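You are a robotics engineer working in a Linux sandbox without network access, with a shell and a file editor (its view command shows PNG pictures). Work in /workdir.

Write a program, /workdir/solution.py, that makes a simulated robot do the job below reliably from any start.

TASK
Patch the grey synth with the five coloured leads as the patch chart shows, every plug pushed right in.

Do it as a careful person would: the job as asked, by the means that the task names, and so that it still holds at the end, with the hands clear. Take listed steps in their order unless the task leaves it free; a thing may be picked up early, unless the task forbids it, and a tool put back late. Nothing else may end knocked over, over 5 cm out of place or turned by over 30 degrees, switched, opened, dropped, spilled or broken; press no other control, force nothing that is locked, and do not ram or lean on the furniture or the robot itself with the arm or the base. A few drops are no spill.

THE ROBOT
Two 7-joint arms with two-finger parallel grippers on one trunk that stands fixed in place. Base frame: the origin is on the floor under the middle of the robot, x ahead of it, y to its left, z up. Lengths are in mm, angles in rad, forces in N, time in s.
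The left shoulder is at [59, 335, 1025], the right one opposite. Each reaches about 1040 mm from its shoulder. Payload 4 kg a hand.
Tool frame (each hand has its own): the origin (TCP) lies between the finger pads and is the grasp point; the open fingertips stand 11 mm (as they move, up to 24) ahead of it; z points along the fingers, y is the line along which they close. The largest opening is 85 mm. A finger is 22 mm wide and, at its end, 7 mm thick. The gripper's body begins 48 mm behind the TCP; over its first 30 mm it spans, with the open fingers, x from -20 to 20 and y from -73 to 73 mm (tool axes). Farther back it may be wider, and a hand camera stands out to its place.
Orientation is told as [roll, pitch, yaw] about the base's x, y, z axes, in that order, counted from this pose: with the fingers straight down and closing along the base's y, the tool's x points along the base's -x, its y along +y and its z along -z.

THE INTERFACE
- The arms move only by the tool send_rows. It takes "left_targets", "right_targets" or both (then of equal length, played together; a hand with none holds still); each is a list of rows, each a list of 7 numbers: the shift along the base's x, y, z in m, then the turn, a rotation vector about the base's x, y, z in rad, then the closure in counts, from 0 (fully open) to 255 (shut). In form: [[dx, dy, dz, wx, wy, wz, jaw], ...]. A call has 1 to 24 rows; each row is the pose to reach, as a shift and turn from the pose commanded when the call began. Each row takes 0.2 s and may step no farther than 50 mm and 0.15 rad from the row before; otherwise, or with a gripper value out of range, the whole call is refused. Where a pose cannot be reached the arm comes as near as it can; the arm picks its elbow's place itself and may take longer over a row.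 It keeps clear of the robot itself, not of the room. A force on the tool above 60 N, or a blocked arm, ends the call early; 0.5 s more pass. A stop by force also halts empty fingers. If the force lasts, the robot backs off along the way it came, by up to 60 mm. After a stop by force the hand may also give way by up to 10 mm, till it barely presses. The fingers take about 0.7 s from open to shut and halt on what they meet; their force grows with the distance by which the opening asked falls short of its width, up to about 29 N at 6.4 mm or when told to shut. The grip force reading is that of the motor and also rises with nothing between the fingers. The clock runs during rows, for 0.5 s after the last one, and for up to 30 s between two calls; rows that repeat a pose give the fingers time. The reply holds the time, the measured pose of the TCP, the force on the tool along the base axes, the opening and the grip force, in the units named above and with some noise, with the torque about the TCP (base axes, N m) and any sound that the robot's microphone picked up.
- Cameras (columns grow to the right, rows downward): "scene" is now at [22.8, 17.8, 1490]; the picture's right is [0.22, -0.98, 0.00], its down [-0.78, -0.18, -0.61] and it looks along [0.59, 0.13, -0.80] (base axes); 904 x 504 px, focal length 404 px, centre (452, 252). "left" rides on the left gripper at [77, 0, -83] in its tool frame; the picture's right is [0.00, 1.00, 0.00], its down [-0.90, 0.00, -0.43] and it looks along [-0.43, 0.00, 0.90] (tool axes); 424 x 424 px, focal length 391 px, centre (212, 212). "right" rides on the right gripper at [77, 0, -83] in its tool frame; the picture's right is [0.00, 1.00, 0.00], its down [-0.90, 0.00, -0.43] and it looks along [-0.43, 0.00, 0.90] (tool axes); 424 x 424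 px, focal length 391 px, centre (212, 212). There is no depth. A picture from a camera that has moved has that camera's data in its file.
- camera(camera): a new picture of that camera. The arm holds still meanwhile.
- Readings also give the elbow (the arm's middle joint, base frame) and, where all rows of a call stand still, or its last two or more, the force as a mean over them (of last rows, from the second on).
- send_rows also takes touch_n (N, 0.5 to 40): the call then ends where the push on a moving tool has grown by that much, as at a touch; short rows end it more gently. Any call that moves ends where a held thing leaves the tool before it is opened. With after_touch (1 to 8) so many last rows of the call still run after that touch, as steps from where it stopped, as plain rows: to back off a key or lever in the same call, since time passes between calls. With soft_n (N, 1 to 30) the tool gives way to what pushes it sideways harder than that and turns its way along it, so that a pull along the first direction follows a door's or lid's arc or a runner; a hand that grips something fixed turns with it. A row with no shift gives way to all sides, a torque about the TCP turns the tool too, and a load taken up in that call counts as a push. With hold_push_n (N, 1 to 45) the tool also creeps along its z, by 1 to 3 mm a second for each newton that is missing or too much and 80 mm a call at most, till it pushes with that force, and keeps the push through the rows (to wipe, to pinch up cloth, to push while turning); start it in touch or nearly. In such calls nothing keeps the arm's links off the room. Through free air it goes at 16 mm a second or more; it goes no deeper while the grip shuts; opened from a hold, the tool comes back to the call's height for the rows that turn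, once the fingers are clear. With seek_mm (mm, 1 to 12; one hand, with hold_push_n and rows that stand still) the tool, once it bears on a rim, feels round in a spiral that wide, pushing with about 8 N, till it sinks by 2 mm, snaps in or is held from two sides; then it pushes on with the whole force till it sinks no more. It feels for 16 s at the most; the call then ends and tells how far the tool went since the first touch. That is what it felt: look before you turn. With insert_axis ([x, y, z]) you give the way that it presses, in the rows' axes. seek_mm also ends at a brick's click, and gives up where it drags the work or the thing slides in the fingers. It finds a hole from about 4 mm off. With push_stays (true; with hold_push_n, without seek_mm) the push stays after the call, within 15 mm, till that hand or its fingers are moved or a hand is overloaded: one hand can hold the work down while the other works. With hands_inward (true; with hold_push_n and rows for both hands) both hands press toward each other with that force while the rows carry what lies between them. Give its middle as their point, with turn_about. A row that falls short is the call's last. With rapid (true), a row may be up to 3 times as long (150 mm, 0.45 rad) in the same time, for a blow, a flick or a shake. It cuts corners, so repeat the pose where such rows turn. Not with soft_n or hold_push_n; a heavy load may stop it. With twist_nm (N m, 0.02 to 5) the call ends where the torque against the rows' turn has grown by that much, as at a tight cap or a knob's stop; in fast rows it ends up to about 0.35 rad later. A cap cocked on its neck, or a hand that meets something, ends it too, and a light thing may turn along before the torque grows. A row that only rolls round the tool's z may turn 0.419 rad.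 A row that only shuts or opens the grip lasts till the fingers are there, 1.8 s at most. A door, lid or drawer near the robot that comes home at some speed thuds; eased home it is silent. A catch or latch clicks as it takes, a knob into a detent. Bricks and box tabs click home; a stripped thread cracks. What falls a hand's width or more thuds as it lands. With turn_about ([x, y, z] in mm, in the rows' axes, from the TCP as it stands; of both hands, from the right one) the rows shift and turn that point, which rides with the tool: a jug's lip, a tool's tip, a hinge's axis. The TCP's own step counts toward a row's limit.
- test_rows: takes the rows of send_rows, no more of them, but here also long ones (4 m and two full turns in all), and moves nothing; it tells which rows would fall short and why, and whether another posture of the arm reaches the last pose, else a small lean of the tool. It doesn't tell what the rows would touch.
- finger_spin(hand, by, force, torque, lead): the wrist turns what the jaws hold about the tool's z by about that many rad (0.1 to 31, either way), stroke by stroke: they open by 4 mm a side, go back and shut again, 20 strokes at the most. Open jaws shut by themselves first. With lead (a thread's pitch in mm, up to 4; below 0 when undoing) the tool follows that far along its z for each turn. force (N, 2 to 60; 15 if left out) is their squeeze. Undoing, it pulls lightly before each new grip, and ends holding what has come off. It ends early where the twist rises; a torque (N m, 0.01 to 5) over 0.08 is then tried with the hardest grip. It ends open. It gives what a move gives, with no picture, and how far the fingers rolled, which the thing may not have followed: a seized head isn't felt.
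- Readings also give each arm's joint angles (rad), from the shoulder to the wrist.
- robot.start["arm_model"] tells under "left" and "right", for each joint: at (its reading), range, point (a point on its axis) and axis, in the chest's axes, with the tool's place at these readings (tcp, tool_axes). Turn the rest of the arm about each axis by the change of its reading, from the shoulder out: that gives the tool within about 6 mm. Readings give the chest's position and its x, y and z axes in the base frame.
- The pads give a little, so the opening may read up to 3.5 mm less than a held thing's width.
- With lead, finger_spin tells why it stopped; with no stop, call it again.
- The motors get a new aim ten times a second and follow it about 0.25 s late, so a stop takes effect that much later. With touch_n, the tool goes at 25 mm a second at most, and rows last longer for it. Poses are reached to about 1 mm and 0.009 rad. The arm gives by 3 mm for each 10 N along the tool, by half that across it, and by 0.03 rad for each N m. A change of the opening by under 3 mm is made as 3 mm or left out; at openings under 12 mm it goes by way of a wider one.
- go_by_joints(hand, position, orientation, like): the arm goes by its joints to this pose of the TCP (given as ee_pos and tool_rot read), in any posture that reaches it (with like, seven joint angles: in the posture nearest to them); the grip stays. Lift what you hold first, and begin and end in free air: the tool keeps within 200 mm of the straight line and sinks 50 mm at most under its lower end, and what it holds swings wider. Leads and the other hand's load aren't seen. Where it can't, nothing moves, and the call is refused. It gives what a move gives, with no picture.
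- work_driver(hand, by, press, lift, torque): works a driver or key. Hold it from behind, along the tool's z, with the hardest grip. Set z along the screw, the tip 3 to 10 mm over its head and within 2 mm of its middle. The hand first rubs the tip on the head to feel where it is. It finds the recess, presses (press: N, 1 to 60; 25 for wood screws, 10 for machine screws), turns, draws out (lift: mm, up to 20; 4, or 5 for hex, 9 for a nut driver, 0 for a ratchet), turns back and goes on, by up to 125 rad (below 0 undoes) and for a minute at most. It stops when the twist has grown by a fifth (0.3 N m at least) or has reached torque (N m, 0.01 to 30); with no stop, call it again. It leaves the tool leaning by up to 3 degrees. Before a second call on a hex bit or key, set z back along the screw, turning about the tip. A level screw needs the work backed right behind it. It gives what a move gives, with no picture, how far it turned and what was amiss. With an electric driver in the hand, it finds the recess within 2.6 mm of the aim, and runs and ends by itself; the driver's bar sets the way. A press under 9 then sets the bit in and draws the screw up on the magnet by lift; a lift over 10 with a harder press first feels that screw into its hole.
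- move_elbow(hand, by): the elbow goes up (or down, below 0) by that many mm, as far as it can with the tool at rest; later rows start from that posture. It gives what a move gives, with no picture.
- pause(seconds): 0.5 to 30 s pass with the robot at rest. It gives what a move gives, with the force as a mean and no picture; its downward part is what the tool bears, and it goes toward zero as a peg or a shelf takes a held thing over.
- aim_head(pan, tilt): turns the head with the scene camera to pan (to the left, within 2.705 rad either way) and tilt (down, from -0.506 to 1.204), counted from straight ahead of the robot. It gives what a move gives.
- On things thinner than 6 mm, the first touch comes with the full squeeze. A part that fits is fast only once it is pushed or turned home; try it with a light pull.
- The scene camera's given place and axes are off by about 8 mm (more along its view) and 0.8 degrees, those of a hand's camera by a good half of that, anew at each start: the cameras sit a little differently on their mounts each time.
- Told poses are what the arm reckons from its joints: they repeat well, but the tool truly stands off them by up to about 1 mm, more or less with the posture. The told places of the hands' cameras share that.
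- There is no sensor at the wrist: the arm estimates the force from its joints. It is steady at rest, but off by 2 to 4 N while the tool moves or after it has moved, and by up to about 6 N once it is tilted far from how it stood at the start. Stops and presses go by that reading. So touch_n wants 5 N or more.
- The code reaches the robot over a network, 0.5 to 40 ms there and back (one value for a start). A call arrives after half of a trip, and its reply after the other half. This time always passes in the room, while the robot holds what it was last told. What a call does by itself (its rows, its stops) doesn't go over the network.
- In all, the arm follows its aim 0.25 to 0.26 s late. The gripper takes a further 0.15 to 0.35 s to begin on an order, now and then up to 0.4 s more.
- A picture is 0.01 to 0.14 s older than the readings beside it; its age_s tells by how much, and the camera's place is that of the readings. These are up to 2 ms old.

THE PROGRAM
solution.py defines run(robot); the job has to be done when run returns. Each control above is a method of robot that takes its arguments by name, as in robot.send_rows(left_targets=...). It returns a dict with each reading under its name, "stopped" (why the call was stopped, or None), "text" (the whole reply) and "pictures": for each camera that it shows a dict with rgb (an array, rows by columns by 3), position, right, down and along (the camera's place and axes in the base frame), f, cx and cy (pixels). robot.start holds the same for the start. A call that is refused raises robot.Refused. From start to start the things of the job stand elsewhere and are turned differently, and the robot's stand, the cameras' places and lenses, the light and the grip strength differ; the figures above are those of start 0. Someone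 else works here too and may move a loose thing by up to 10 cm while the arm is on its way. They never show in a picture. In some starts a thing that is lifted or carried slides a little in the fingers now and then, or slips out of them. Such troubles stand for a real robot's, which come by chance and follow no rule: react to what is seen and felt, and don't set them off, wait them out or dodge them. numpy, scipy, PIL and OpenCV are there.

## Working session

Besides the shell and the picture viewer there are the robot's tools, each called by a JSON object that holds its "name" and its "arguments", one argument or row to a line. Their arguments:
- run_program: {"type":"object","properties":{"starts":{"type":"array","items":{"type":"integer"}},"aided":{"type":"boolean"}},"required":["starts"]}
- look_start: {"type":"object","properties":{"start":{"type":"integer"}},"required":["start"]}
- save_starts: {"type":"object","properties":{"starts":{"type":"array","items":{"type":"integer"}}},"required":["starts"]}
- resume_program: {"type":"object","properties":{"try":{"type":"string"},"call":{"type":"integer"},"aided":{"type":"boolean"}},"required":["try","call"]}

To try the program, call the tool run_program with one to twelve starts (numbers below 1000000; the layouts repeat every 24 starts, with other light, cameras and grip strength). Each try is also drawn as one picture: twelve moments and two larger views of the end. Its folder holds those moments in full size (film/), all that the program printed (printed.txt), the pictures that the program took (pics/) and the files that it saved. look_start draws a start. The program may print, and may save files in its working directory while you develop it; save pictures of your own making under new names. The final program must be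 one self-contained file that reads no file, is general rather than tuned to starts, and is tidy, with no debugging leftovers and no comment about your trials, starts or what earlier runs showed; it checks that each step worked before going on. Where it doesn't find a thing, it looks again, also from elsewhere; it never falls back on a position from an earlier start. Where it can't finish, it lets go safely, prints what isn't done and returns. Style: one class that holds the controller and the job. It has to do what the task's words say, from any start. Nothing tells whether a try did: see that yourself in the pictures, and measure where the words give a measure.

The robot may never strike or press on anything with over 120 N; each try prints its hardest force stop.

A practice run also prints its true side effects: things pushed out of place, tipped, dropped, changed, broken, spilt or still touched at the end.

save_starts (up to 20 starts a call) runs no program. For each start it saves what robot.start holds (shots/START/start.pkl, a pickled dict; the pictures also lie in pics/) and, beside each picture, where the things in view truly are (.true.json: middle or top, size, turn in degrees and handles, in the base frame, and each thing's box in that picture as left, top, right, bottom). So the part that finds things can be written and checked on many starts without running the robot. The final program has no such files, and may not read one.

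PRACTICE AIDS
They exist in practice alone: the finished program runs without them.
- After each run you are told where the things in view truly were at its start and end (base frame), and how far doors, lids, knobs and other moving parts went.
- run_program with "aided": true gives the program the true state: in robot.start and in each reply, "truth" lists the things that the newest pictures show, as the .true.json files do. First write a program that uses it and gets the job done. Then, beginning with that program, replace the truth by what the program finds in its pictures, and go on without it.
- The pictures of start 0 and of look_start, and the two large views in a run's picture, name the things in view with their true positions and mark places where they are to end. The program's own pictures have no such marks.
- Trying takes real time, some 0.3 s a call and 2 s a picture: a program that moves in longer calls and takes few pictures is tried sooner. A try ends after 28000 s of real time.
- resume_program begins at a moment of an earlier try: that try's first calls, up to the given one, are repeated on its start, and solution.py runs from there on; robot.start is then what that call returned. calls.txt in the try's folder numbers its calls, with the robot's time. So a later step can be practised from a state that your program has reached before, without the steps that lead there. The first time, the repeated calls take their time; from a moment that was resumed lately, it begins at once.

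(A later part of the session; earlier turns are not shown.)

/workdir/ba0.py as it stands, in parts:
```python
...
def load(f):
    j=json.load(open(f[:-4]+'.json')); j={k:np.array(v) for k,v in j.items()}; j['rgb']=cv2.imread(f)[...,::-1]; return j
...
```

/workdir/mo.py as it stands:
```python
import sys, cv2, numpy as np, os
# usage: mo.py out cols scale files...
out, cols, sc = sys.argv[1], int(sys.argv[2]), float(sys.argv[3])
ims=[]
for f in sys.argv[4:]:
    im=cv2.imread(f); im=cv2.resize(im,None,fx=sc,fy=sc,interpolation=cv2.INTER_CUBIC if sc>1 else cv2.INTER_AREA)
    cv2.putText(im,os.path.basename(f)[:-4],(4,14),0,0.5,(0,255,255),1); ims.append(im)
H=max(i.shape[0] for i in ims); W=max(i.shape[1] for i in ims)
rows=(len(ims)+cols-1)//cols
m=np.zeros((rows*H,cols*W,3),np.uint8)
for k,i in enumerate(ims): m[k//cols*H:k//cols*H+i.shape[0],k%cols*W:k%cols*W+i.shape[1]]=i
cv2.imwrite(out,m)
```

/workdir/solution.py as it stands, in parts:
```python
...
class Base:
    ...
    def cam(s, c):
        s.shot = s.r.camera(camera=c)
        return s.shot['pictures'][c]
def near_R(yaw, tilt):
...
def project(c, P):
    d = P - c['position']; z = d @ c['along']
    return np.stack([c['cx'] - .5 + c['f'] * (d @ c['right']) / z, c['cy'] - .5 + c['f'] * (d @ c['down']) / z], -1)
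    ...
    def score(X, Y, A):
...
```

View /workdir/v/a.png

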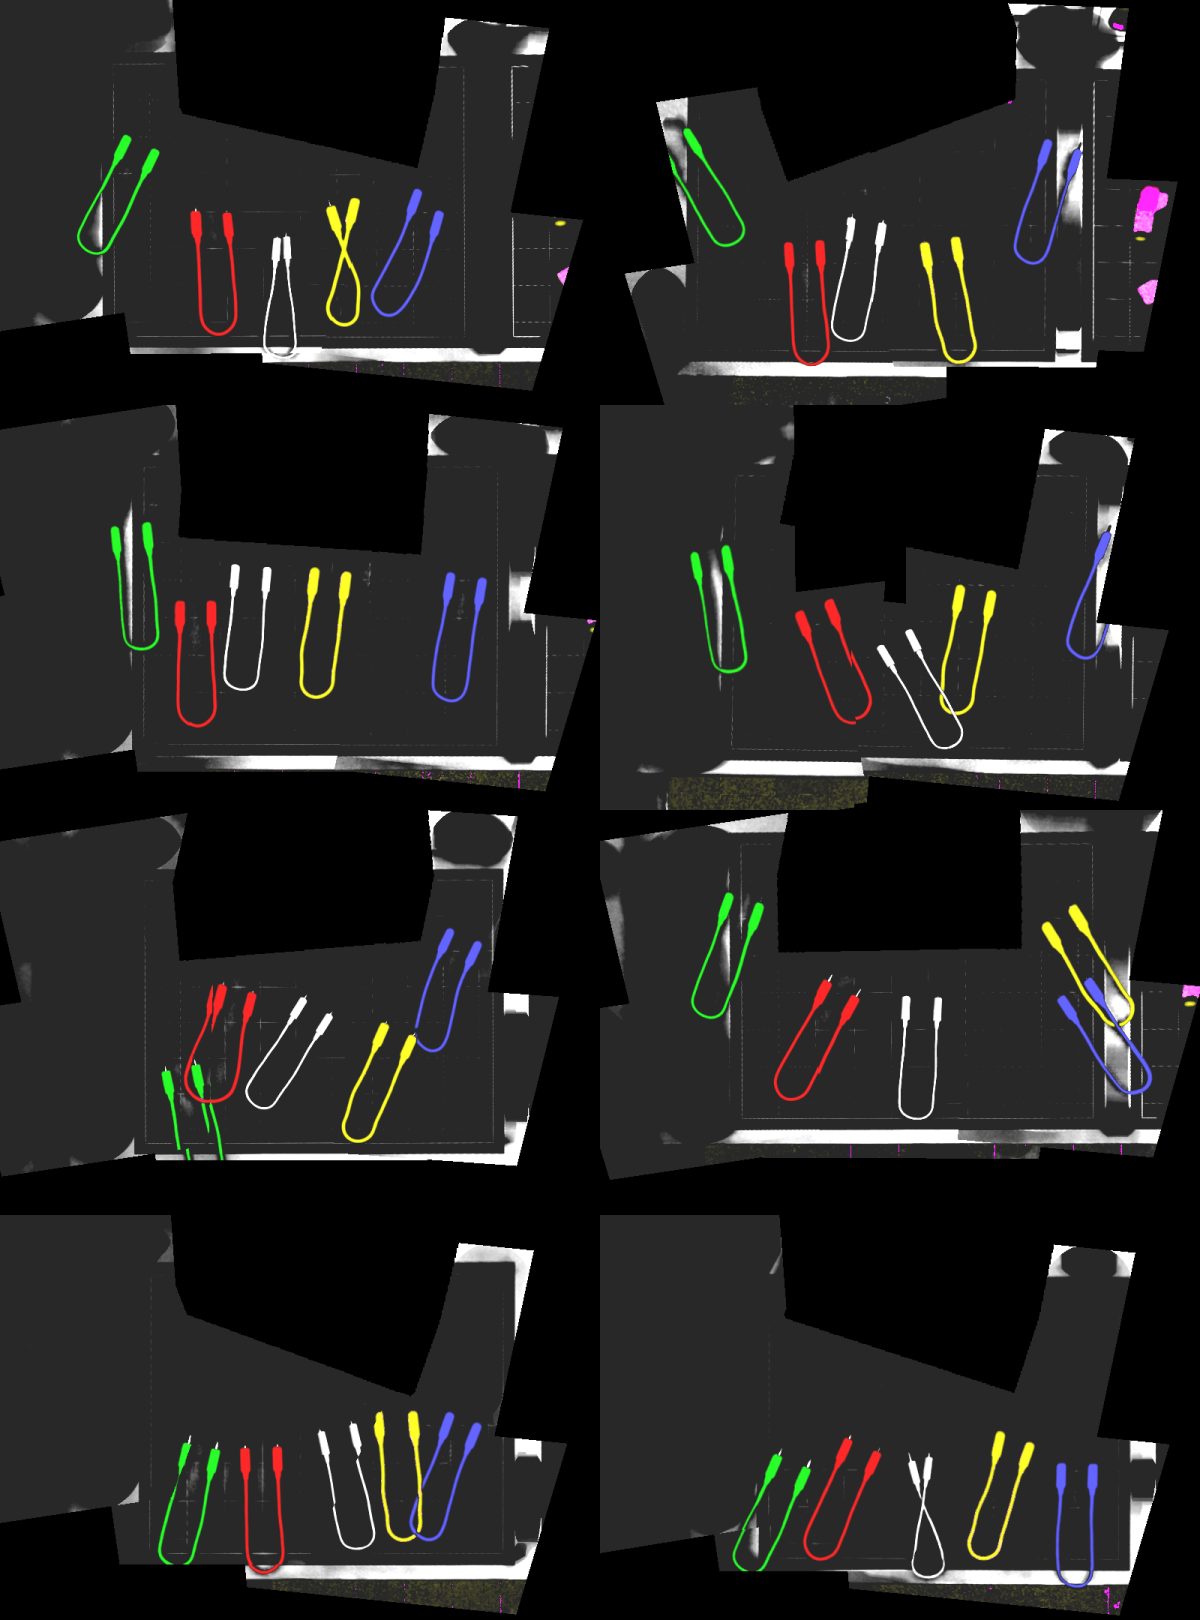

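```bash
cd /workdir && mkdir -p src && cat > src/a_head.py <<'E'
"""Patches the synth as its chart shows, one plug at a time, with the left hand.

Lengths are in mm, angles in rad. A hand pose is [x, y, z, yaw, roll, tilt]: the camera side of the
hand faces the heading yaw, the fingers point ahead by tilt, and the hand leans to its right by roll.
Places at the synth are (u, d, h): right of the panel's middle, in front of it and over the table.
"""
from types import SimpleNamespace

import cv2
import numpy as np
from scipy import ndimage
from scipy.optimize import least_squares
from scipy.spatial.transform import Rotation

TABLE = 730.0
UP = np.array([0.0, 0.0, 1.0])

# The hand, in its tool frame.
TCP = np.zeros(3)
LENS = np.array([77.0, 0.0, -83.0])
FINGER_REACH, FINGER_HALF_WIDTH = 23.5, 11.0
OPEN, NARROW, SHUT = 0, 196, 255
TILT = np.radians(15)
LEAN = np.radians(30)

# The synth. Jacks 0 to 6 are the upper row and 7 to 13 the lower one, each from the left.
SYNTH_HALF_WIDTH, SYNTH_DEPTH, SYNTH_HEIGHT = 158.0, 99.0, 100.0
JACKS = np.array([(-123.5 + 38 * k + 19 * row, 0, 72.5 - 35 * row) for row in (0, 1) for k in range(7)])

# A plug, along its axis from its middle.
PIN_TIP, BARREL_FRONT, BARREL_BACK, BOOT_END = 27.0, 13.0, -17.0, -27.0
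PLUG_RADIUS = 6.0
CARRY_HEIGHT = 95.0

# Hue, its tolerance and the saturation of the coloured leads.
HUES = {'red': (2, 14, 0.66), 'yellow': (46, 11, 0.72), 'green': (130, 35, 0.44), 'blue': (219, 20, 0.60)}
COLOURS = (*HUES, 'white')


def ahead(yaw):
    return np.array([np.cos(yaw), np.sin(yaw), 0.0])


def hand_axes(yaw, roll, tilt):
    return Rotation.from_euler('ZXY', [yaw, roll, -tilt]).as_matrix() * [1, -1, -1]


def nearest_turn(angle, reference):
    """The same direction as angle, within half a turn of reference."""
    return reference + (angle - reference + np.pi) % (2 * np.pi) - np.pi


def grid(*ranges):
    """All combinations of the given values, one to a row."""
    return np.stack(np.meshgrid(*ranges, indexing='ij'), -1).reshape(-1, len(ranges)).astype(float)


def span(half, step):
    return np.arange(-half, half + step / 2, step)


def placed(points, poses):
    """Points (ahead, left, ...) of a thing at each of its poses (x, y, yaw): poses by points by coordinates."""
    points, poses = np.asarray(points, float), np.atleast_2d(poses)
    cos, sin = np.cos(poses[:, 2:3]), np.sin(poses[:, 2:3])
    result = np.repeat(points[None], len(poses), 0)
    result[..., 0] = poses[:, 0:1] + cos * points[:, 0] - sin * points[:, 1]
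    result[..., 1] = poses[:, 1:2] + sin * points[:, 0] + cos * points[:, 1]
    return result


def sample(image, pixels):
    """The image's values at pixels (..., column and row); zero outside it."""
    return ndimage.map_coordinates(image, np.moveaxis(pixels[..., ::-1], -1, 0), order=1)


def tints(rgb):
    """For each coloured lead, how well each pixel fits its colour, from 0 to 1; then hue and saturation."""
    hue, saturation, value = cv2.split(cv2.cvtColor(rgb / np.float32(255), cv2.COLOR_RGB2HSV))
    saturation = saturation * value / (value + 0.05)
    fits = {}
    for colour, (middle, tolerance, full) in HUES.items():
        off = np.abs((hue - middle + 180) % 360 - 180)
        fits[colour] = np.clip((saturation / full - 0.2) / 0.65, 0, 1) * np.clip(3 - 2.5 * off / tolerance, 0, 1)
    return fits, hue, saturation


class Patcher:
    def __init__(self, robot):
        self.robot = robot
        self.state = robot.start
        self.jaw = OPEN
        self.mount = np.zeros(6)      # how the hand camera truly sits: shift and turn in its own axes
        self.panel = None             # x, y and yaw of the foot of the panel's middle
        self.sightings = []           # (view, jack, pixel)
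        self.patch = {}               # colour: its two jacks
        self.filled = {}              # jack: colour
        self.wall = np.inf
        self.map = None

E
cat > src/b_move.py <<'E'
    # ------------------------------------------------------------------ moving

    def tool(self, hand='left'):
        """The measured place and axes of a tool."""
        turn = Rotation.from_euler('xyz', self.state[hand + '_tool_rot']).as_matrix()
        return np.array(self.state[hand + '_ee_pos'], float), turn * [-1, 1, -1]

    def pose(self, point=TCP):
        """The left hand's pose, told for a point of its tool frame, with the yaw as the wrist is wound."""
        place, axes = self.tool()
        yaw, roll, pitch = Rotation.from_matrix(axes * [1, -1, -1]).as_euler('ZXY')
        return np.r_[place + axes @ point, nearest_turn(yaw, -self.state['left_joint angles'][6]), roll, -pitch]

    def send(self, rows, **options):
        self.state = self.robot.send_rows(left_targets=[[*map(float, row), self.jaw] for row in rows], **options)

    def travel(self, *stops, point=TCP, step=45.0, rest=1, **options):
        """Takes a point of the tool through the poses given. Tells whether it arrived."""
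        poses = [self.pose(point)]
        for stop in np.array(stops, float):
            turn = np.abs(stop[3:] - poses[-1][3:]).sum()
            way = np.linalg.norm(stop[:3] - poses[-1][:3]) + turn * np.linalg.norm(point)
            poses += list(np.linspace(poses[-1], stop, 2 + int(max(way / step, turn / 0.14)))[1:])
        frames = [(pose[:3] - hand_axes(*pose[3:]) @ point, hand_axes(*pose[3:])) for pose in poses]
        frames += frames[-1:] * rest
        for first in range(0, len(frames) - 1, 20):
            (place, axes), *following = frames[first:first + 21]
            self.send([np.r_[(p - place) / 1000, Rotation.from_matrix(a @ axes.T).as_rotvec()] for p, a in following],
                      **options)
            if self.state['stopped'] or np.linalg.norm(self.tool()[0] - following[-1][0]) > 12:
                return False
        miss = self.pose(point) - poses[-1]
        return np.linalg.norm(miss[:3]) < 4 and np.linalg.norm(miss[3:]) < 0.04

    def settle(self, pose, point=TCP):
        """Takes out what is left between the measured pose and the one wanted."""
        for _ in range(2):
            miss = self.pose(point) - pose
            if np.linalg.norm(miss[:3]) > 0.4 or np.linalg.norm(miss[3:]) > 0.006:
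                self.travel(pose, point=point, step=5)

    def nudge(self, shift, step=2.5, rest=2):
        """Shifts the commanded pose, which differs from the measured one while the hand pushes."""
        count = 1 + int(np.linalg.norm(shift) / step)
        self.send([np.r_[np.asarray(shift) * min(k / count, 1) / 1000, 0, 0, 0] for k in range(1, count + rest + 1)])

    def set_jaw(self, jaw):
        self.jaw = jaw
        self.send([np.zeros(6)] * 2)
        return self.state['left_grip_width']

    def force(self):
        return np.array(self.state['left_wrist_force'], float)

    def clear_the_stage(self):
        """Parks the right hand, and turns the left one so that its camera is on the far side."""
        shift = (np.array([380, -400, 1120]) - self.tool('right')[0]) / 1000
        count = 1 + int(np.linalg.norm(shift) / 0.045)
        self.state = self.robot.send_rows(
            right_targets=[[*map(float, shift * k / count), 0, 0, 0, OPEN] for k in range(1, count + 1)])
        start = self.pose()
        place = [450, min(start[1], 280), 1080]
        self.travel([*place, *start[3:]], [*place, 0, 0, 0])

E
cat > src/c_see.py <<'E'
    # ------------------------------------------------------------------ pictures

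    def look(self, camera='left'):
        """A new picture, with its colour cast taken out."""
        picture = self.robot.camera(camera=camera)['pictures'][camera]
        rgb = np.asarray(picture['rgb'], np.float32)
        grey = rgb.mean(2)
        neutral = (grey > 40) & (grey < 235) & (np.ptp(rgb, axis=2) < 0.25 * grey)
        if neutral.sum() > 500:
            rgb = rgb / np.median(rgb[neutral] / grey[neutral][:, None], 0)
        return SimpleNamespace(
            rgb=cv2.GaussianBlur(rgb, (0, 0), 0.6), on_hand=camera == 'left', tool=self.tool(),
            place=np.array(picture['position'], float), f=picture['f'],
            axes=np.array([picture['right'], picture['down'], picture['along']], float).T,
            centre=np.array([picture['cx'], picture['cy']]) - 0.5)

    def look_from(self, place, yaw, tilt):
        self.jaw = OPEN
        self.travel([*place, yaw, 0, tilt], point=LENS)
        return self.look()

    def project(self, view, points):
        seen = (points - view.place) @ view.axes
        if view.on_hand:
            seen = (seen - self.mount[:3]) @ Rotation.from_rotvec(self.mount[3:]).as_matrix()
        return view.centre + view.f * seen[..., :2] / np.maximum(seen[..., 2:], 1)

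    # ------------------------------------------------------------------ the synth

    def at(self, places):
        """Base coordinates of places (u, d, h)."""
        x, y, yaw = self.panel
        return [x, y, TABLE] + np.asarray(places, float) @ [ahead(yaw - np.pi / 2), -ahead(yaw), UP]

    def local(self, points):
        """The places (u, d, h) of points in base coordinates."""
        x, y, yaw = self.panel
        return (np.asarray(points, float) - [x, y, TABLE]) @ np.transpose([ahead(yaw - np.pi / 2), -ahead(yaw), UP])

    def match_synth(self, view, poses):
        """The pose among those given that fits best to a grey box with brown cheeks, and its score."""
        red, green, blue = cv2.split(view.rgb)
        warm = (red - blue) / (red + blue + 20)
        brown = np.clip(warm / 0.2, 0, 1) * np.clip((red - green) / (red + green + 20) / 0.08, 0, 1)
        cool = np.clip(-warm / 0.06, -1, 1)
        cheeks = np.r_[grid(np.linspace(5, 90, 7), (-154, 154), [100]), grid([-1], (-154, 154), np.linspace(10, 90, 7))]
        beside = np.r_[grid((15, 45, 80), (-140, 140), [97]), grid([0], (-140, 140), (20, 50, 80))]
        lid = grid((8, 30, 88), np.linspace(-135, 135, 10), [97])
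        scores = np.concatenate([
            sum(weight * sample(image, self.project(view, placed(points + TABLE * UP, some))).mean(1)
                for points, image, weight in ((cheeks, brown, 1), (beside, brown, -0.7), (lid, cool, 0.4)))
            for some in np.array_split(poses, 1 + len(poses) // 10000)])
        return poses[scores.argmax()], scores.max()

    def sight_jacks(self, view, reach=4):
        """Sightings of the empty jacks that show within reach of where they are expected."""
        across, step = span(7 + reach, 0.25), 0.25
        patch = grid(across, [0], across)
        ring = np.clip((np.hypot(*np.meshgrid(span(7, step), span(7, step))) - 5.5) / 0.8 + 0.5, 0, 1)
        grey, found = view.rgb.mean(2), []
        for jack in set(range(len(JACKS))) - set(self.filled):
            pixels = self.project(view, self.at(JACKS[jack] + patch))
            if pixels.min() < 0 or pixels.max() > len(grey) - 1:
                continue
            fit = cv2.matchTemplate(sample(grey, pixels).reshape(len(across), -1), ring.astype(np.float32),
                                    cv2.TM_CCOEFF_NORMED)
            best = np.unravel_index(fit.argmax(), fit.shape)
            if fit.max() > 0.7 and 0 < min(best) and max(best) < len(fit) - 1:
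                u, h = np.array(ndimage.center_of_mass(np.maximum(fit - fit.max() + 0.04, 0))) * step - reach
                found.append((view, jack, self.project(view, self.at(JACKS[jack] + [u, 0, h]))))
        return found

    def fit_panel(self):
        """Fits the panel's pose and the camera's seat to all sightings. Gives the usual miss in pixels."""
        def misses(values):
            self.panel, self.mount = values[:3], values[3:]
            jacks = self.at(JACKS)
            return np.concatenate([self.project(view, jacks[jack]) - pixel for view, jack, pixel in self.sightings]
                                  + [self.mount / ([8] * 3 + [0.016] * 3)])
        fit = least_squares(misses, np.r_[self.panel, self.mount], loss='soft_l1',
                            x_scale=[1, 1, 0.005] + [1] * 3 + [0.005] * 3)
        return np.median(np.abs(misses(fit.x)))

    def find_panel(self):
        """Finds the synth with the head camera, then measures its jacks with the hand camera."""
        anywhere = grid(np.arange(480, 880, 10), np.arange(-200, 520, 5), span(0.7, 0.07))
        nearby = grid(span(16, 2), span(8, 1), span(0.1, 0.01))
        for pan, hand_y in ((0.25, 280), (0.05, 320), (0.4, -150)):
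            self.travel([400, hand_y, 1080, 0, 0, 0])
            self.state = self.robot.aim_head(pan=pan, tilt=0.85)
            self.overview = self.look('scene')
            self.panel, score = self.match_synth(self.overview, self.match_synth(self.overview, anywhere)[0] + nearby)
            if score < 0.5:
                continue
            view = self.look_from(self.at([0, 150, 340]), self.panel[2], 0.78)
            rough, _ = self.match_synth(view, self.panel + grid(span(40, 4), span(40, 3), span(0.16, 0.02)))
            self.panel, _ = self.match_synth(view, rough + nearby)
            self.sightings = self.sight_jacks(view, 9)
            if len(self.sightings) < 4:
                continue
            self.fit_panel()
            for u, turn in ((-70, 0), (0, 0.5), (0, -0.5), (70, 0)):
                view = self.look_from(self.at([u, 110, 215]), self.panel[2] + turn, 0.78)
                self.sightings += self.sight_jacks(view, 7)
                miss = self.fit_panel()
            if miss < 1 and len(self.sightings) > 12:
                return
        raise RuntimeError('the synth was not found')

E
cat > src/d_map.py <<'E'
    # ------------------------------------------------------------------ the leads on the table

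    def read_map(self, layer, points):
        return sample(layer, points[..., :2] - self.map.corner)

    def draw_map(self, view, fresh=0.0):
        """Enters a view in the map where no view has looked more steeply down, and in a cone fresh wide."""
        pixels = self.project(view, self.map.points).astype(np.float32)
        rows, columns = (np.indices(view.rgb.shape[:2]) - view.centre[::-1, None, None]) / view.f
        clear = np.uint8((rows < 0.09) | (np.abs(columns) < 0.3))
        hidden = [grid((-161, 161), (3, -102), (0, 102))]
        hidden += [JACKS[jack] + grid((-8, 8), (0, 42), (-8, 8)) for jack in self.filled]
        for box in hidden:
            cv2.fillConvexPoly(clear, cv2.convexHull(np.int32(self.project(view, self.at(box)).round())), 0)
        seen = cv2.remap(clear, pixels, None, cv2.INTER_NEAREST) > 0
        rgb = cv2.remap(view.rgb, pixels, None, cv2.INTER_LINEAR)
        layers, hue, saturation = tints(rgb)
        light = rgb.mean(2)
        light[~seen] = np.median(view.rgb[:len(view.rgb) // 2])
        ground = cv2.medianBlur(np.clip(light, 1, 255).astype(np.uint8), 61)
        layers['white'] = np.clip((light / ground - 1.1) / 0.35, 0, 1) * np.clip(3 - 10 * saturation, 0, 1)
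        layers['foreign'] = (saturation > 0.3) & (np.abs(hue - 28) < 13)
        slant = np.linalg.norm(self.map.points[..., :2] - view.place[:2], axis=2) / (view.place[2] - TABLE)
        better = seen & (slant < np.maximum(self.map.slant, fresh))
        self.map.slant[better] = slant[better]
        for name, layer in layers.items():
            self.map.layers.setdefault(name, np.zeros(seen.shape, np.float32))[better] = layer[better]

    def survey(self, height=370, out=90):
        """Maps the table round the synth, a pixel to the mm, from three places."""
        corner = np.round(self.panel[:2]) - [400, 450]
        x, y = np.meshgrid(np.arange(620) + corner[0], np.arange(900) + corner[1])
        self.map = SimpleNamespace(corner=corner, layers={}, slant=np.full(x.shape, np.inf),
                                   points=np.dstack([x, y, np.full(x.shape, TABLE + PLUG_RADIUS)]))
        places = self.at([(-190, out, height), (0, out + 30, height), (190, out, height)])
        places[:, 1] = np.minimum(places[:, 1], self.wall - 110)
        for place in places[::1 if self.pose()[1] > self.panel[1] else -1]:
            self.draw_map(self.look_from(place, 0, 0.44))

    def match_plug(self, colour, poses):
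        """How well a plug of that colour fits the map at each pose (x, y, yaw)."""
        barrel = grid(np.linspace(-15.5, 11.5, 10), (-4.5, -2, 0, 2, 4.5))
        tail = grid(np.arange(-40, -18, 3), [0])
        sides = grid(np.linspace(-15, 11, 8), (-7.5, 7.5))
        ends = np.r_[grid((14.5, 17, 21), (-4.5, -3, 3, 4.5)), grid((-19, -23, -27), (-6, 6))]
        return sum(weight * self.read_map(self.map.layers[colour], placed(points, poses)).mean(1)
                   for points, weight in ((barrel, 0.75), (tail, 0.25), (sides, -0.4), (ends, -0.6)))

    def loose_plugs(self, colour):
        """The plugs of that colour that the map shows on the table."""
        thick = cv2.blur(self.map.layers[colour], (9, 9)) > 0.7
        thick &= cv2.blur(self.map.layers[colour], (35, 35)) < 0.62
        spots = self.map.points[::2, ::2, :2][thick[::2, ::2]]
        if not len(spots):
            return []
        poses = np.array([(x, y, yaw) for x, y in spots for yaw in np.arange(0, 2 * np.pi, np.pi / 15)])
        scores = np.concatenate([self.match_plug(colour, some) for some in np.array_split(poses, 1 + len(poses) // 9999)])
        plugs = []
        while len(plugs) < 2 - list(self.filled.values()).count(colour) and scores.max() > 0.35:
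            pose = poses[scores.argmax()]
            for size in (1, 0.25):
                trials = pose + size * grid(span(3, 1), span(3, 1), span(0.16, 0.04))
                fits = self.match_plug(colour, trials)
                pose = trials[fits.argmax()]
            along, aside = placed(poses[:, :2] - pose[:2], [0, 0, -pose[2]])[0].T
            scores[(np.abs(along) < 25) & (np.abs(aside) < 9)] = 0
            if fits.max() > 0.5:
                plugs.append(SimpleNamespace(colour=colour, pose=pose, score=fits.max()))
        return plugs

E
cat > src/e_act.py <<'E'
    # ------------------------------------------------------------------ handling a plug

    def grasp_pose(self, pose, tilt=TILT):
        """The hand's pose for a barrel at pose (x, y, yaw): fingertips just over the table, 4 mm behind its front."""
        low = FINGER_REACH * np.cos(tilt) + FINGER_HALF_WIDTH * np.sin(tilt)
        fore = FINGER_REACH * np.sin(tilt) + FINGER_HALF_WIDTH * np.cos(tilt)
        place = np.r_[pose[:2], TABLE + low + 0.8] + ahead(pose[2]) * (BARREL_FRONT - 4 - fore)
        return np.r_[place, nearest_turn(pose[2], -0.4), 0, tilt]

    def pick(self, plug):
        """Looks closely at a plug and takes it. Gives its pin's tip in the tool frame."""
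        for _ in range(2):
            grasp = self.grasp_pose(plug.pose)
            view = self.look_from(np.r_[plug.pose[:2], TABLE + 205] + 10 * ahead(grasp[3]), grasp[3], 0.35)
            self.draw_map(view, fresh=0.6)
            near = [other for other in self.loose_plugs(plug.colour) if np.linalg.norm(other.pose[:2] - plug.pose[:2]) < 12]
            if not near:
                return None
            plug = near[0]
            break
        grasp = self.grasp_pose(plug.pose)
        self.set_jaw(NARROW)
        over = grasp + np.r_[20 * UP, 0, 0, 0]
        self.travel(np.r_[over[:2], self.pose()[2], over[3:]], over, step=20)
        self.settle(over)
        self.travel(grasp, step=7)
        self.note('down', plug.pose, plug.score, self.pose() - grasp, self.force())
        self.set_jaw(SHUT)
        self.nudge(np.zeros(3))
        view = self.look()
        place, axes = self.tool()
        tip = np.r_[plug.pose[:2], TABLE + PLUG_RADIUS] + PIN_TIP * ahead(grasp[3])
        tip = axes.T @ (tip - place) * [1, 0, 1]
        self.note('shut', self.state['left_grip_width'], self.state['left_gripper_force'], tip, self.force())
        return tip

    def lean_for(self, jack):
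        """The roll that keeps the fingers off the plugs above a jack; None where there is no such roll."""
        above = [other for other in self.filled if JACKS[other, 2] > JACKS[jack, 2]
                 and abs(JACKS[other, 0] - JACKS[jack, 0]) < 30]
        if len(above) == 2:
            return None
        return LEAN * np.sign(JACKS[jack, 0] - JACKS[above[0], 0]) if above else 0.0

    def insert(self, tip, jack):
        yaw, roll = self.panel[2], self.lean_for(jack)
        start = self.pose(tip)
        u, d, _ = self.local(start[:3])
        raised = np.r_[start[:2], TABLE + CARRY_HEIGHT, start[3:]]
        out = np.r_[self.at([u, max(d, 60), CARRY_HEIGHT]), yaw, 0, TILT]
        front = np.r_[self.at([JACKS[jack, 0], 50, CARRY_HEIGHT + 15]), yaw, 0, TILT + 0.35]
        self.travel(raised, out, front, point=tip, step=22, rest=2)
        view = self.look()
        seen = self.sight_jacks(view)
        self.note('front', [(j, np.round(p - self.project(view, self.at(JACKS[j])), 1).tolist()) for _, j, p in seen],
                  self.state['left_grip_width'])
        axes = hand_axes(yaw, roll, 0)
        forward, side, up = axes[:, 0], axes[:, 1], -axes[:, 2]
        hole = self.at(JACKS[jack])
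        standoff = np.r_[hole - 4 * forward + 0.7 * up, yaw, roll, TILT]
        self.travel(standoff + np.r_[up * 50 - forward * 15, 0, 0, 0], standoff - np.r_[forward * 8, 0, 0, 0], standoff,
                    point=tip, step=12)

        def where():
            return (self.pose(tip)[:3] - hole) @ np.transpose([side, up, forward])
        for right, high in ((0, 0), (0, 2), (0, -2), (2, 0), (-2, 0), (2, 2), (-2, 2), (2, -2), (-2, -2)):
            self.settle(standoff + np.r_[side * right + up * high, 0, 0, 0], tip)
            before = self.force()
            self.note(' standoff', where(), before)
            self.nudge(forward * 12 + up * 0.3)
            self.note(' probe', right, high, where(), self.force() - before)
            if where()[2] > 4.5:
                break
            self.nudge(-forward * 12 - up * 0.3, step=4)
        else:
            return False
        pushed = 8
        for more in (14, 4, 4):
            self.nudge(more * (forward + 0.1 * up))
            pushed += more
            self.note(' push', pushed, where(), self.force() - before, 'snap' in self.state['text'])
            if (before - self.force()) @ forward > 14:
                break
        self.nudge((where()[2] + 1 - pushed) * (forward + 0.1 * up), step=4)
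        self.note(' relaxed', where(), self.force() - before)
        self.set_jaw(NARROW)
        self.nudge(np.zeros(3))
        self.note(' opened', where(), self.force() - before, self.state['left_grip_width'])
        here = self.pose()
        away = here + np.r_[-70 * self.tool()[1][:, 2], 0, 0, 0]
        self.travel(away, np.r_[away[:2], TABLE + 190, yaw, 0, TILT], step=25, rest=0)
        return True

    def run(self):
        self.clear_the_stage()
        self.find_panel()
        self.note('panel', self.panel, self.mount, len(self.sightings))
        self.look_from(self.at([0, 90, 400]), 0, 1.05)
        order = [('white', 13), ('white', 6), ('red', 9), ('red', 0), ('yellow', 4), ('yellow', 7), ('green', 10),
                 ('blue', 11), ('blue', 3), ('green', 5)]
        for colour, jack in order:
            self.survey()
            plugs = self.loose_plugs(colour)
            self.note('==', colour, jack, [(self.local([*p.pose[:2], 0])[:2].round(), round(np.degrees(p.pose[2] - self.panel[2])), round(p.score, 2)) for p in plugs])
            if not plugs:
                continue
            plug = min(plugs, key=lambda p: abs(self.local([*p.pose[:2], 0])[0] - JACKS[jack, 0]))
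            tip = self.pick(plug)
            if tip is None:
                continue
            if self.insert(tip, jack):
                self.filled[jack] = colour
            else:
                return
        self.survey()


def run(robot):
    Patcher(robot).run()
E
cat > src/z_dbg.py <<'E'


import pickle as _pk, time as _tm, traceback as _tb
np.set_printoptions(precision=2, suppress=True, linewidth=220, legacy='1.25')
class _Robot:
    def __init__(s, r): s.r = r; s.start = r.start; s.Refused = r.Refused; s.n = 0; s.log = open('log.txt', 'w'); s.rec = []; s.truth = {}; s.state = None; s.t0 = _tm.time()
    def __getattr__(s, k):
        f = getattr(s.r, k)
        def g(**kw):
            r = f(**kw); s.n += 1
            extra = [l for l in r['text'].split('\n') if any(w in l for w in ('heard', 'leant', 'short', 'block', 'left the', 'slid', 'could not'))]
            if extra or r.get('stopped'): print('   [%d]' % s.n, r.get('stopped') or '', extra, file=s.log, flush=True)
            if 'left_ee_pos' in r: s.state = {a: b for a, b in r.items() if a not in ('pictures', 'truth')}
            if k == 'camera':
                s.truth = r.get('truth') or []
                s.rec.append(dict(n=s.n, cam=kw['camera'], pic={a: b for a, b in r['pictures'][kw['camera']].items() if a != 'rgb'}, truth=s.truth, state=s.state))
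            return r
        return g
class _Dbg(Patcher):
    def note(s, *a): print('[%d]' % s.robot.n, *a, file=s.robot.log, flush=True)
    def look(s, camera='left'):
        v = Patcher.look(s, camera); s.robot.rec[-1].update(panel=s.panel, mount=s.mount, filled=dict(s.filled), jaw=s.jaw)
        if s.jaw == SHUT:
            p, R = s.tool()
            for t in s.robot.truth:
                if t['name'].endswith('plug') and np.linalg.norm(t['centre'] - p) < 35: s.note('   true in hand', R.T @ (t['centre'] - p), t['yaw'], t['tilt'])
        return v
    def travel(s, *a, **k):
        ok = Patcher.travel(s, *a, **k)
        if not ok: s.note('   NOT ARRIVED', np.array(a[-1]), s.pose(k.get('point', TCP)), np.array(s.state['left_joint angles']), s.state['left_elbow'])
        s.elbow = max(getattr(s, 'elbow', 0), s.state['left_elbow'][1]) if s.panel is not None else 0
        return ok
def run(robot):
    r = _Robot(robot); p = _Dbg(r)
    try: p.run()
    except Exception: _tb.print_exc(file=r.log); print('EXC')
    p.note('end', p.state['time_s'], 'real', _tm.time() - r.t0, 'elbow', p.elbow, p.filled)
    _pk.dump(r.rec, open('rec.pkl', 'wb'))
E
cat > mk.sh <<'E'
cd /workdir; if [ "$1" = final ]; then cat src/[a-y]_*.py > solution.py; else cat src/*.py > solution.py; fi; python3 -m pyflakes solution.py 2>/dev/null; python3 -c "import solution"
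E
sh mk.sh; cat > t_plug.py <<'E'
import pickle,time,numpy as np
from solution import *
for s in (8,10,12,13,15,16,21,23):
    M,O,yaw,T=pickle.load(open(f'v/map{s}.pkl','rb'))
    p=Patcher(SimpleNamespace(start={}))
    corner=np.array([O[0]+180-539,O[1]+400-799]); x,y=np.meshgrid(np.arange(540)+corner[0],np.arange(800)+corner[1])
    p.map=SimpleNamespace(corner=corner,layers={k:np.ascontiguousarray(v[::-1,::-1].T) for k,v in M.items()},points=np.dstack([x,y,x*0+736]))
    t0=time.time(); o=''
    for c in COLOURS:
        for g in p.loose_plugs(c):
            t=min([t for t in T if t['name']==c+' plug'],key=lambda t:np.linalg.norm(t['centre'][:2]-g.pose[:2]))
            o+=' %s%.2f/%.0f/%.0f'%(c[0],g.score,np.linalg.norm(t['centre'][:2]-g.pose[:2]),(np.degrees(g.pose[2])-t['yaw']-90+180)%360-180)
    print(s,o,round(time.time()-t0,1))
E
python3 t_plug.py
```

```text
8  r0.98/4/0 r0.89/5/1 y0.93/5/180 y0.92/3/179 g0.97/5/-0 g0.97/5/-0 b0.97/5/1 b0.96/5/0 w0.88/5/-1 w0.95/4/2 0.3
10  r0.97/5/-1 r0.96/5/-1 y0.95/5/0 y0.95/4/-0 g0.92/7/-1 g0.70/30/179 b0.97/6/-0 b0.95/6/-0 w0.99/5/-1 w0.91/5/1 0.3
12  r0.97/11/0 r0.94/11/0 y0.91/14/-1 y0.89/13/-1 g0.94/13/-1 g0.93/12/-1 b0.94/13/0 b0.94/13/-1 w0.97/12/-1 w0.98/12/-0 0.2
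13  r0.90/3/-2 r0.86/3/-2 y0.93/6/-1 y0.94/6/-1 g0.92/6/-1 g0.90/6/-2 b0.95/6/-2 b0.72/18/179 w0.95/6/-0 w0.95/6/-2 0.3
15  r0.98/3/1 r0.93/4/2 y0.97/3/0 y0.97/2/0 g0.98/5/0 g0.91/6/0 b0.96/6/-0 b0.96/6/-0 w0.96/3/0 w0.95/3/0 0.2
16  r0.94/2/2 r0.95/1/1 y0.85/3/-1 y0.79/3/-1 g0.95/1/0 g0.91/2/0 b0.95/2/-1 b0.93/1/0 w0.96/1/1 w0.93/1/1 0.3
21  r0.97/3/-1 r0.96/3/-1 y0.87/3/-2 y0.88/7/-0 g0.95/3/0 g0.77/2/-1 b0.93/7/-1 b0.94/7/-1 w0.90/4/-1 w0.81/5/-6 0.3
23  r0.96/3/0 r0.96/3/0 y0.91/3/-1 y0.93/2/0 g0.95/4/1 g0.96/4/0 b0.95/3/-0 b0.94/3/-0 w0.84/3/177 w0.87/4/180 0.2
```

{"name": "run_program", "arguments": {
  "starts": [0],
  "aided": true
}}

```text
start 0: the program ran to its end; ended at 323 s after 225 calls; force stops 10, the hardest at 67 N; side effects: patch yellow lead b is still touched; patch yellow lead a is still touched; patch white lead is still touched; picture: runs/009_start0/film.png
truly, at the start (base frame, mm): green patch lead middle [604.0, 402.0, 733.0]; green plug middle [698.0, 408.0, 736.0], turned -99.0 degrees; green plug middle [692.0, 366.0, 736.0], turned -99.0 degrees; red patch lead middle [557.0, 262.0, 733.0]; red plug middle [629.0, 322.0, 736.0], turned -63.0 degrees; red plug middle [648.0, 284.0, 736.0], turned -63.0 degrees; white patch lead middle [522.0, 154.0, 733.0]; white plug middle [616.0, 149.0, 736.0], turned -105.0 degrees; white plug middle [605.0, 109.0, 736.0], turned -105.0 degrees; yellow patch lead middle [470.0, 30.0, 733.0]; yellow plug middle [562.0, 52.0, 736.0], turned -90.0 degrees; yellow plug middle [562.0, 10.0, 736.0], turned -90.0 degrees; blue patch lead middle [518.0, -37.0, 733.0]; blue plug middle [609.0, -62.0, 736.0], turned -119.0 degrees; blue plug middle [589.0, -99.0, 736.0],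 turned -119.0 degrees; patch synth middle [726.0, 75.0, 780.0], turned -87.0 degrees
truly, at the end (base frame, mm): green patch lead middle [604.0, 402.0, 733.0]; green plug middle [698.0, 408.0, 736.0], turned -99.0 degrees; red patch lead middle [598.0, 251.0, 767.0]; red plug middle [696.0, 255.0, 802.0], turned -115.0 degrees; red plug middle [655.0, 169.0, 767.0], turned -116.0 degrees; white patch lead middle [598.0, 113.0, 791.0]; white plug middle [590.0, 34.0, 767.0], turned -121.0 degrees; yellow patch lead middle [549.0, 165.0, 775.0]; yellow plug middle [629.0, 118.0, 798.0], turned 69.0 degrees; yellow plug middle [636.0, 170.0, 782.0], turned -78.0 degrees; blue patch lead middle [518.0, -37.0, 733.0]; blue plug middle [609.0, -62.0, 736.0], turned -119.0 degrees; blue plug middle [589.0, -99.0, 736.0], turned -119.0 degrees; patch synth middle [698.0, 117.0, 780.0], turned -115.0 degrees; patch chart middle [942.0, 151.0, 863.0], turned -100.0 degrees; lamp arm middle [609.0, -237.0, 759.0], turned -100.0 degrees
```

```bash
cd /workdir && cut -c1-260 runs/009_start0/log.txt | head -90
```

```text
[16] panel [676.87  72.67   0.05] [ 1.23  2.66 -0.08  0.    0.01 -0.  ] 43
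[24] == white 13 [(array([-79.,  57.]), 342, 0.99), (array([-39.,  70.]), 342, 0.98)]
[31] down [603.75 108.     6.  ] 0.9871322 [ 0.06  0.27  0.15 -0.   -0.    0.  ] [1.3 0.8 2.2]
[34]    true in hand [ 3.38  0.36 22.16] -106.0 90
[34] shut 12.0 28.4 [29.21  0.   29.17] [0.9 1.4 3.4]
[36]    true in hand [ 4.06 -0.09 22.13] -88.0 110
[36] front [(5, [0.8, 0.1]), (6, [0.7, 0.2]), (11, [0.5, 0.2]), (12, [0.6, 0.3]), (13, [0.7, 0.2])] 12.0
[39]  standoff [ 0.38  1.37 -4.09] [0.7 1.1 0. ]
[40]  probe 0 0 [ 0.01 -0.79  4.44] [-5.4  0.2 -1.3]
[43]  standoff [-0.16  2.51 -3.26] [-0.1  0.2 -0.7]
[44]  probe 0 2 [-0.24 -0.21  4.47] [-5.3 -0.2 -2.4]
[47]  standoff [ 0.19 -0.98 -4.22] [-0.7  0.3 -1.1]
[48]  probe 0 -2 [ 0.57 -0.64  0.99] [-12.7   3.2   4.3]
[51]  standoff [ 1.66  0.65 -3.64] [-0.7  0.9 -0.6]
[52]  probe 2 0 [0.01 0.71 6.92] [-3.2  2.2  1.3]
   [53]  ['heard: snap']
[53]  push 22 [ 0.47 -0.82 14.29] [-11.4   4.4   1.5] True
[54]  push 26 [ 0.51 -1.3  14.62] [-18.2   5.1   2.8] False
[55]  relaxed [ 0.35 -1.3  14.49] [-1.8  2.3 -1.5]
[57]  opened [ 1.64  1.31 15.56] [ 1.5 -0.4 -1.2] 19.5
[64] == white 6 [(array([-56.,  67.]), 43, 0.94)]
[70] down [606.75 125.     0.8 ] 0.9815818 [-0.27  0.02 -0.05 -0.   -0.    0.  ] [0.8 0.8 0.1]
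[73]    true in hand [ 3.19 -0.43 22.  ] -44.0 90
[73] shut 12.0 29.4 [28.39  0.   28.84] [0.7 0.6 0.4]
[76]    true in hand [ 2.63  0.07 21.95] -89.0 109
[76] front [(5, [0.3, -0.7]), (6, [0.1, -0.8]), (11, [0.3, -0.5]), (12, [0.3, -0.6])] 12.0
[79]  standoff [ 0.29  0.77 -3.04] [ 0.7  2.1 -0.4]
[80]  probe 0 0 [0.3  0.06 7.41] [-2.6 -0.2 -1.1]
   [81]  ['heard: snap']
[81]  push 22 [ 0.43 -0.19 14.58] [-15.5   1.5   0.6] True
[82]  relaxed [ 0.4  -0.01 14.61] [-5.  -1.  -2.3]
[84]  opened [ 0.4  -0.11 14.61] [-1.  -1.1  0.2] 19.5
[91] == red 9 [(array([-213.,   18.]), 24, 0.97), (array([-252.,   35.]), 24, 0.98)]
[96] down [647.75 284.25   0.47] 0.99366087 [0.23 0.13 0.15 0.   0.   0.  ] [1.7 2.1 0.4]
[99]    true in hand [ 2.72 -0.71 22.07] -63.0 90
[99] shut 12.0 28.5 [28.25 -0.   28.94] [1.2 2.  0.3]
[102]    true in hand [ 2.85  0.19 21.83] -88.0 110
[102] front [(1, [0.7, 0.4]), (2, [0.8, 0.2]), (3, [0.7, 0.0]), (4, [0.6, -0.0]), (7, [0.9, 0.4]), (8, [0.7, 0.2]), (9, [0.7, 0.1]), (10, [0.5, 0.0]), (11, [0.5, -0.1])] 12.0
[105]  standoff [-0.69  0.86 -4.44] [ 0.8  0.4 -0.2]
[106]  probe 0 0 [-0.14 -0.38  7.72] [-2.7 -0.5 -2.6]
   [107]  ['heard: snap']
[107]  push 22 [-0.16 -0.76 14.53] [-13.9   0.3  -0.9] True
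[108]  push 26 [-0.22 -1.17 14.83] [-19.7   1.2  -0.3] False
[109]  relaxed [-0.22 -0.95 14.92] [-3.4 -1.  -5.4]
[111]  opened [-0.22 -1.02 14.88] [-1.   0.2 -1. ] 19.5
[118] == red 0 [(array([-196.,   76.]), 57, 0.98)]
[125] down [591.   263.75   1.05] 0.99537903 [-0.15 -0.38  0.05  0.    0.    0.01] [-0.2  0.7 -0.3]
[128]    true in hand [ 2.57 -0.24 21.96] -30.0 90
[128] shut 11.5 29.1 [28.4  -0.   29.02] [0.1 0.7 0.1]
[131]    true in hand [ 2.4  -0.59 22.15] -91.0 110
[131] front [(0, [-0.3, -0.7]), (1, [-0.6, -0.8]), (2, [-0.4, -1.0]), (7, [-0.3, -0.6]), (8, [-0.4, -0.7])] 12.0
[134]  standoff [-0.07  1.42 -4.31] [-0.5  0.8 -1.1]
[135]  probe 0 0 [ 0.24 -0.26  5.46] [-4.9 -1.2 -0.1]
   [136]  ['heard: snap']
[136]  push 22 [-0.14 -0.54 14.55] [-11.    0.1  -0.5] True
[137]  push 26 [-0.65 -1.44 16.71] [-15.4  -0.3   1.5] False
[138]  relaxed [-0.71 -1.4  16.63] [-2.3  0.7 -5.8]
[140]  opened [-0.71 -1.47 16.69] [ 0.2 -0.2  0.1] 19.5
[141]    NOT ARRIVED [636.35 194.85 920.     0.05   0.     0.26] [636.8  194.   923.9    0.05  -0.     0.28] [ 0.52  0.61  0.4   1.49 -0.22  0.81 -0.13] [274.1, 215.1, 1368.0]
[147] == yellow 4 [(array([ 58., 117.]), -3, 0.97), (array([ 17., 114.]), -3, 0.96)]
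[154] down [562.5  50.5   0. ] 0.9996002 [-0.69  0.3   0.25  0.   -0.    0.  ] [0.5 1.  0.5]
[157]    true in hand [ 3.29 -0.3  22.33] -90.0 90
[157] shut 12.0 28.9 [28.87  0.   29.25] [0.4 0.8 0.1]
[159]    true in hand [ 3.47 -0.08 22.74] -88.0 110
[159] front [(3, [-1.3, -2.5]), (4, [-1.3, -2.0]), (5, [-1.3, -1.6]), (10, [-0.9, -1.9]), (11, [-1.1, -1.5]), (12, [-1.1, -1.2])] 12.0
[162]  standoff [ 0.14  0.89 -4.43] [0.4 1.2 0.8]
[163]  probe 0 0 [-0.47 -0.56  5.36] [-5.6  0.2 -0.6]
   [164]  ['heard: snap']
[164]  push 22 [-0.49 -0.91 14.66] [-13.1   0.7  -0.5] True
[165]  push 26 [-0.56 -1.43 14.97] [-19.4   1.1   1. ] False
[166]  relaxed [-0.74 -1.2  14.97] [-2.7 -2.2 -7.7]
[168]  opened [-0.67 -1.24 14.98] [-0.2 -1.  -1.5] 19.5
[175] == yellow 7 [(array([98., 69.]), 318, 0.94)]
[182] down [612.5  -27.5    5.61] 0.8141822 [ 0.25  0.32  0.55 -0.   -0.    0.  ] [ 0.   0.  -0.2]
[185]    true in hand [ 3.56 -0.1  22.49] -128.0 90
[185] shut 12.0 28.8 [28.2  0.  29.1] [-0.1  0.1 -0.3]
[187]    NOT ARRIVED [621.92 174.66 840.     0.05   0.     0.61] [617.31 162.71 838.49   0.02  -0.01   0.6 ] [ 0.8   0.61  0.48  2.07 -0.03 -0.03 -0.48] [235.1, 158.9, 1367.1]
[188]    true in hand [ 3.35  0.05 22.32] -72.0 110
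[188] front [] 12.0
   [189] stopped in row 13 (left hand): the force on the tool passed its limit at 60 N (the readings are from after the stop); the commanded pose is now the measured one []
[189]    NOT ARRIVED [667.89 176.51 768.11   0.05   0.52   0.26] [656.76 167.66 788.32   0.05   0.52   0.28] [ 0.93  1.03  0.67  1.34  0.03  0.92 -0.53] [283.1, 43.0, 1237.1]
[190]    NOT ARRIVED [667.89 176.51 768.11   0.05   0.52   0.26] [659.6  168.33 782.12   0.02   0.49   0.26] [ 0.89  1.02  0.64  1.35  0.02  0.89 -0.48] [291.1, 52.9, 1241.0]
   [191] stopped in row 5 (left hand): the force on the tool passed its limit at 67 N (the readings are from after the stop); the commanded pose is now the measured one []
[191]    NOT ARRIVED [667.89 176.51 768.11   0.05   0.52   0.26] [659.13 167.05 782.91   0.01   0.48   0.26] [ 0.89  1.01  0.63  1.36  0.02  0.88 -0.48] [290.0, 55.3, 1245.0]
[191]  standoff [  0.41  18.03 -13.2 ] [-4.3 -1.9  3.9]
[192]  probe 0 0 [ 1.82 18.87 -9.39] [-17.7   0.9   5.1]
[194]    NOT ARRIVED [667.94 175.51 769.84   0.05   0.52   0.26] [661.52 167.36 781.96   0.     0.48   0.26] [ 0.89  1.01  0.63  1.36  0.03  0.86 -0.48] [292.1, 55.0, 1243.9]
   [195] stopped in row 4 (left hand): the force on the tool passed its limit at 65 N (the readings are from after the stop); the commanded pose is now the measured one []
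[195]    NOT ARRIVED [667.94 175.51 769.84   0.05   0.52   0.26] [661.24 166.45 783.89   0.01   0.47   0.28] [ 0.9   1.    0.63  1.38  0.03  0.84 -0.48] [287.9, 56.0, 1248.0]
[195]  standoff [  0.53  19.23 -11.12] [-3.5 -2.   5.7]
```

View /workdir/runs/009_start0/film.png

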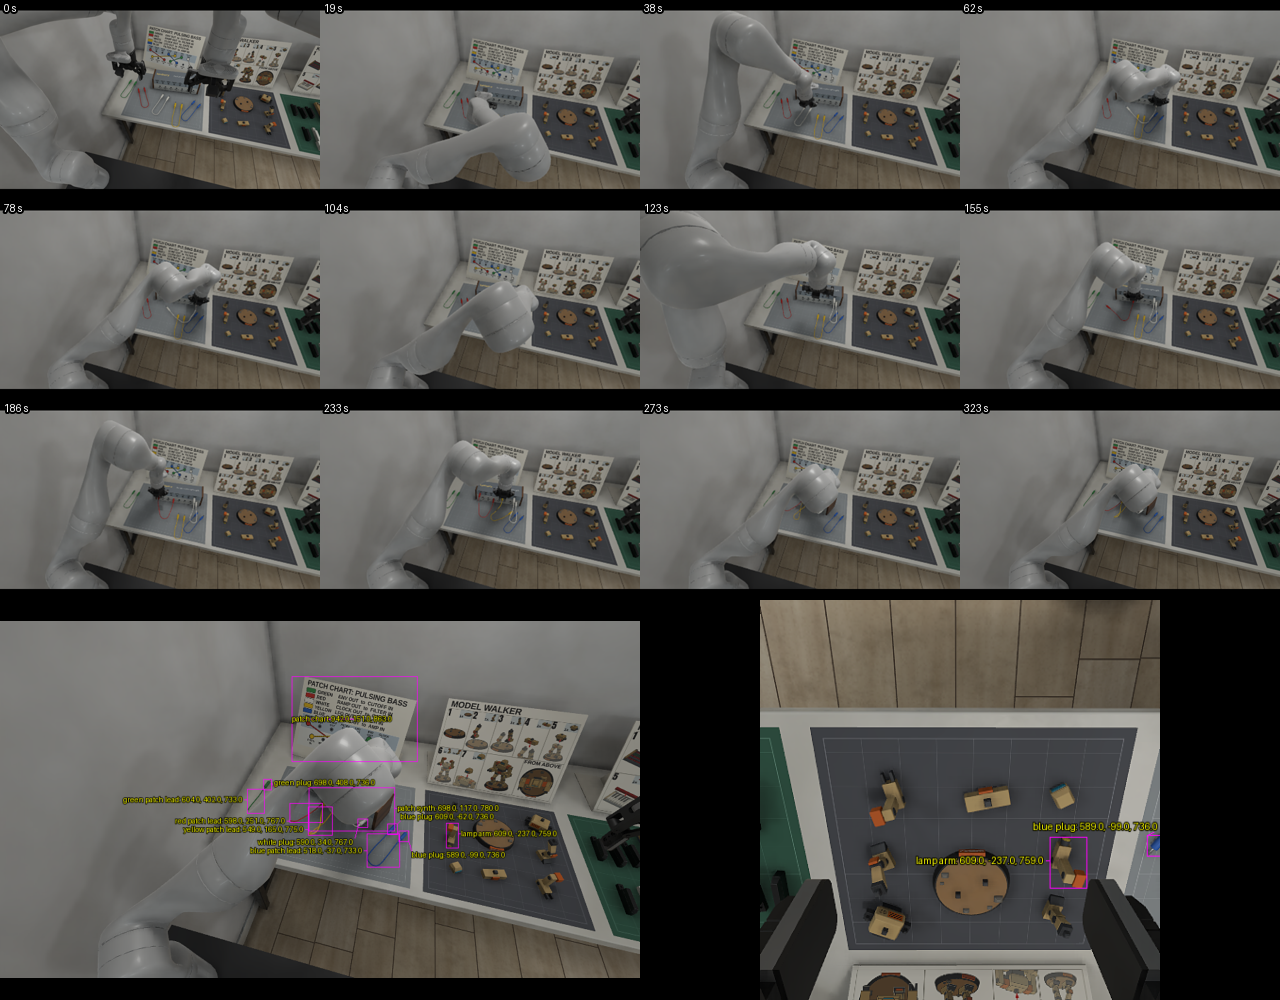

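```bash
cd /workdir && ls runs/009_start0/pics | grep png | tr '\n' ' '; cd runs/009_start0/pics; python3 /workdir/mo.py /workdir/v/a.png 4 0.9 018_left.png 14[357]_left.png 17[135]_left.png 17[78]_left.png 185_left.png 188_left.png 159_left.png 157_left.png
```

```text
000_left.png 000_right.png 000_scene.png 008_scene.png 010_left.png 013_left.png 015_left.png 017_left.png 020_left.png 022_left.png 024_left.png 027_left.png 029_left.png 031_left.png 041_left.png 044_left.png 074_left.png 076_left.png 078_left.png 081_left.png 089_left.png 093_left.png 106_left.png 109_left.png 111_left.png 113_left.png 120_left.png 124_left.png 138_left.png 140_left.png 142_left.png 145_left.png 154_left.png 157_left.png 171_left.png 173_left.png 175_left.png 177_left.png 186_left.png 188_left.png 202_left.png 204_left.png 206_left.png 208_left.png 217_left.png 221_left.png [ WARN:0@0.008] global loadsave.cpp:275 findDecoder imread_('018_left.png'): can't open/read file: check file path/integrity
Traceback (most recent call last):
  File "/workdir/mo.py", line 6, in <module>
    im=cv2.imread(f); im=cv2.resize(im,None,fx=sc,fy=sc,interpolation=cv2.INTER_CUBIC if sc>1 else cv2.INTER_AREA)
                         ~~~~~~~~~~^^^^^^^^^^^^^^^^^^^^^^^^^^^^^^^^^^^^^^^^^^^^^^^^^^^^^^^^^^^^^^^^^^^^^^^^^^^^^^^
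cv2.error: OpenCV(4.12.0) /io/opencv/modules/imgproc/src/resize.cpp:4208: error: (-215:Assertion failed) !ssize.empty() in function 'resize'
```

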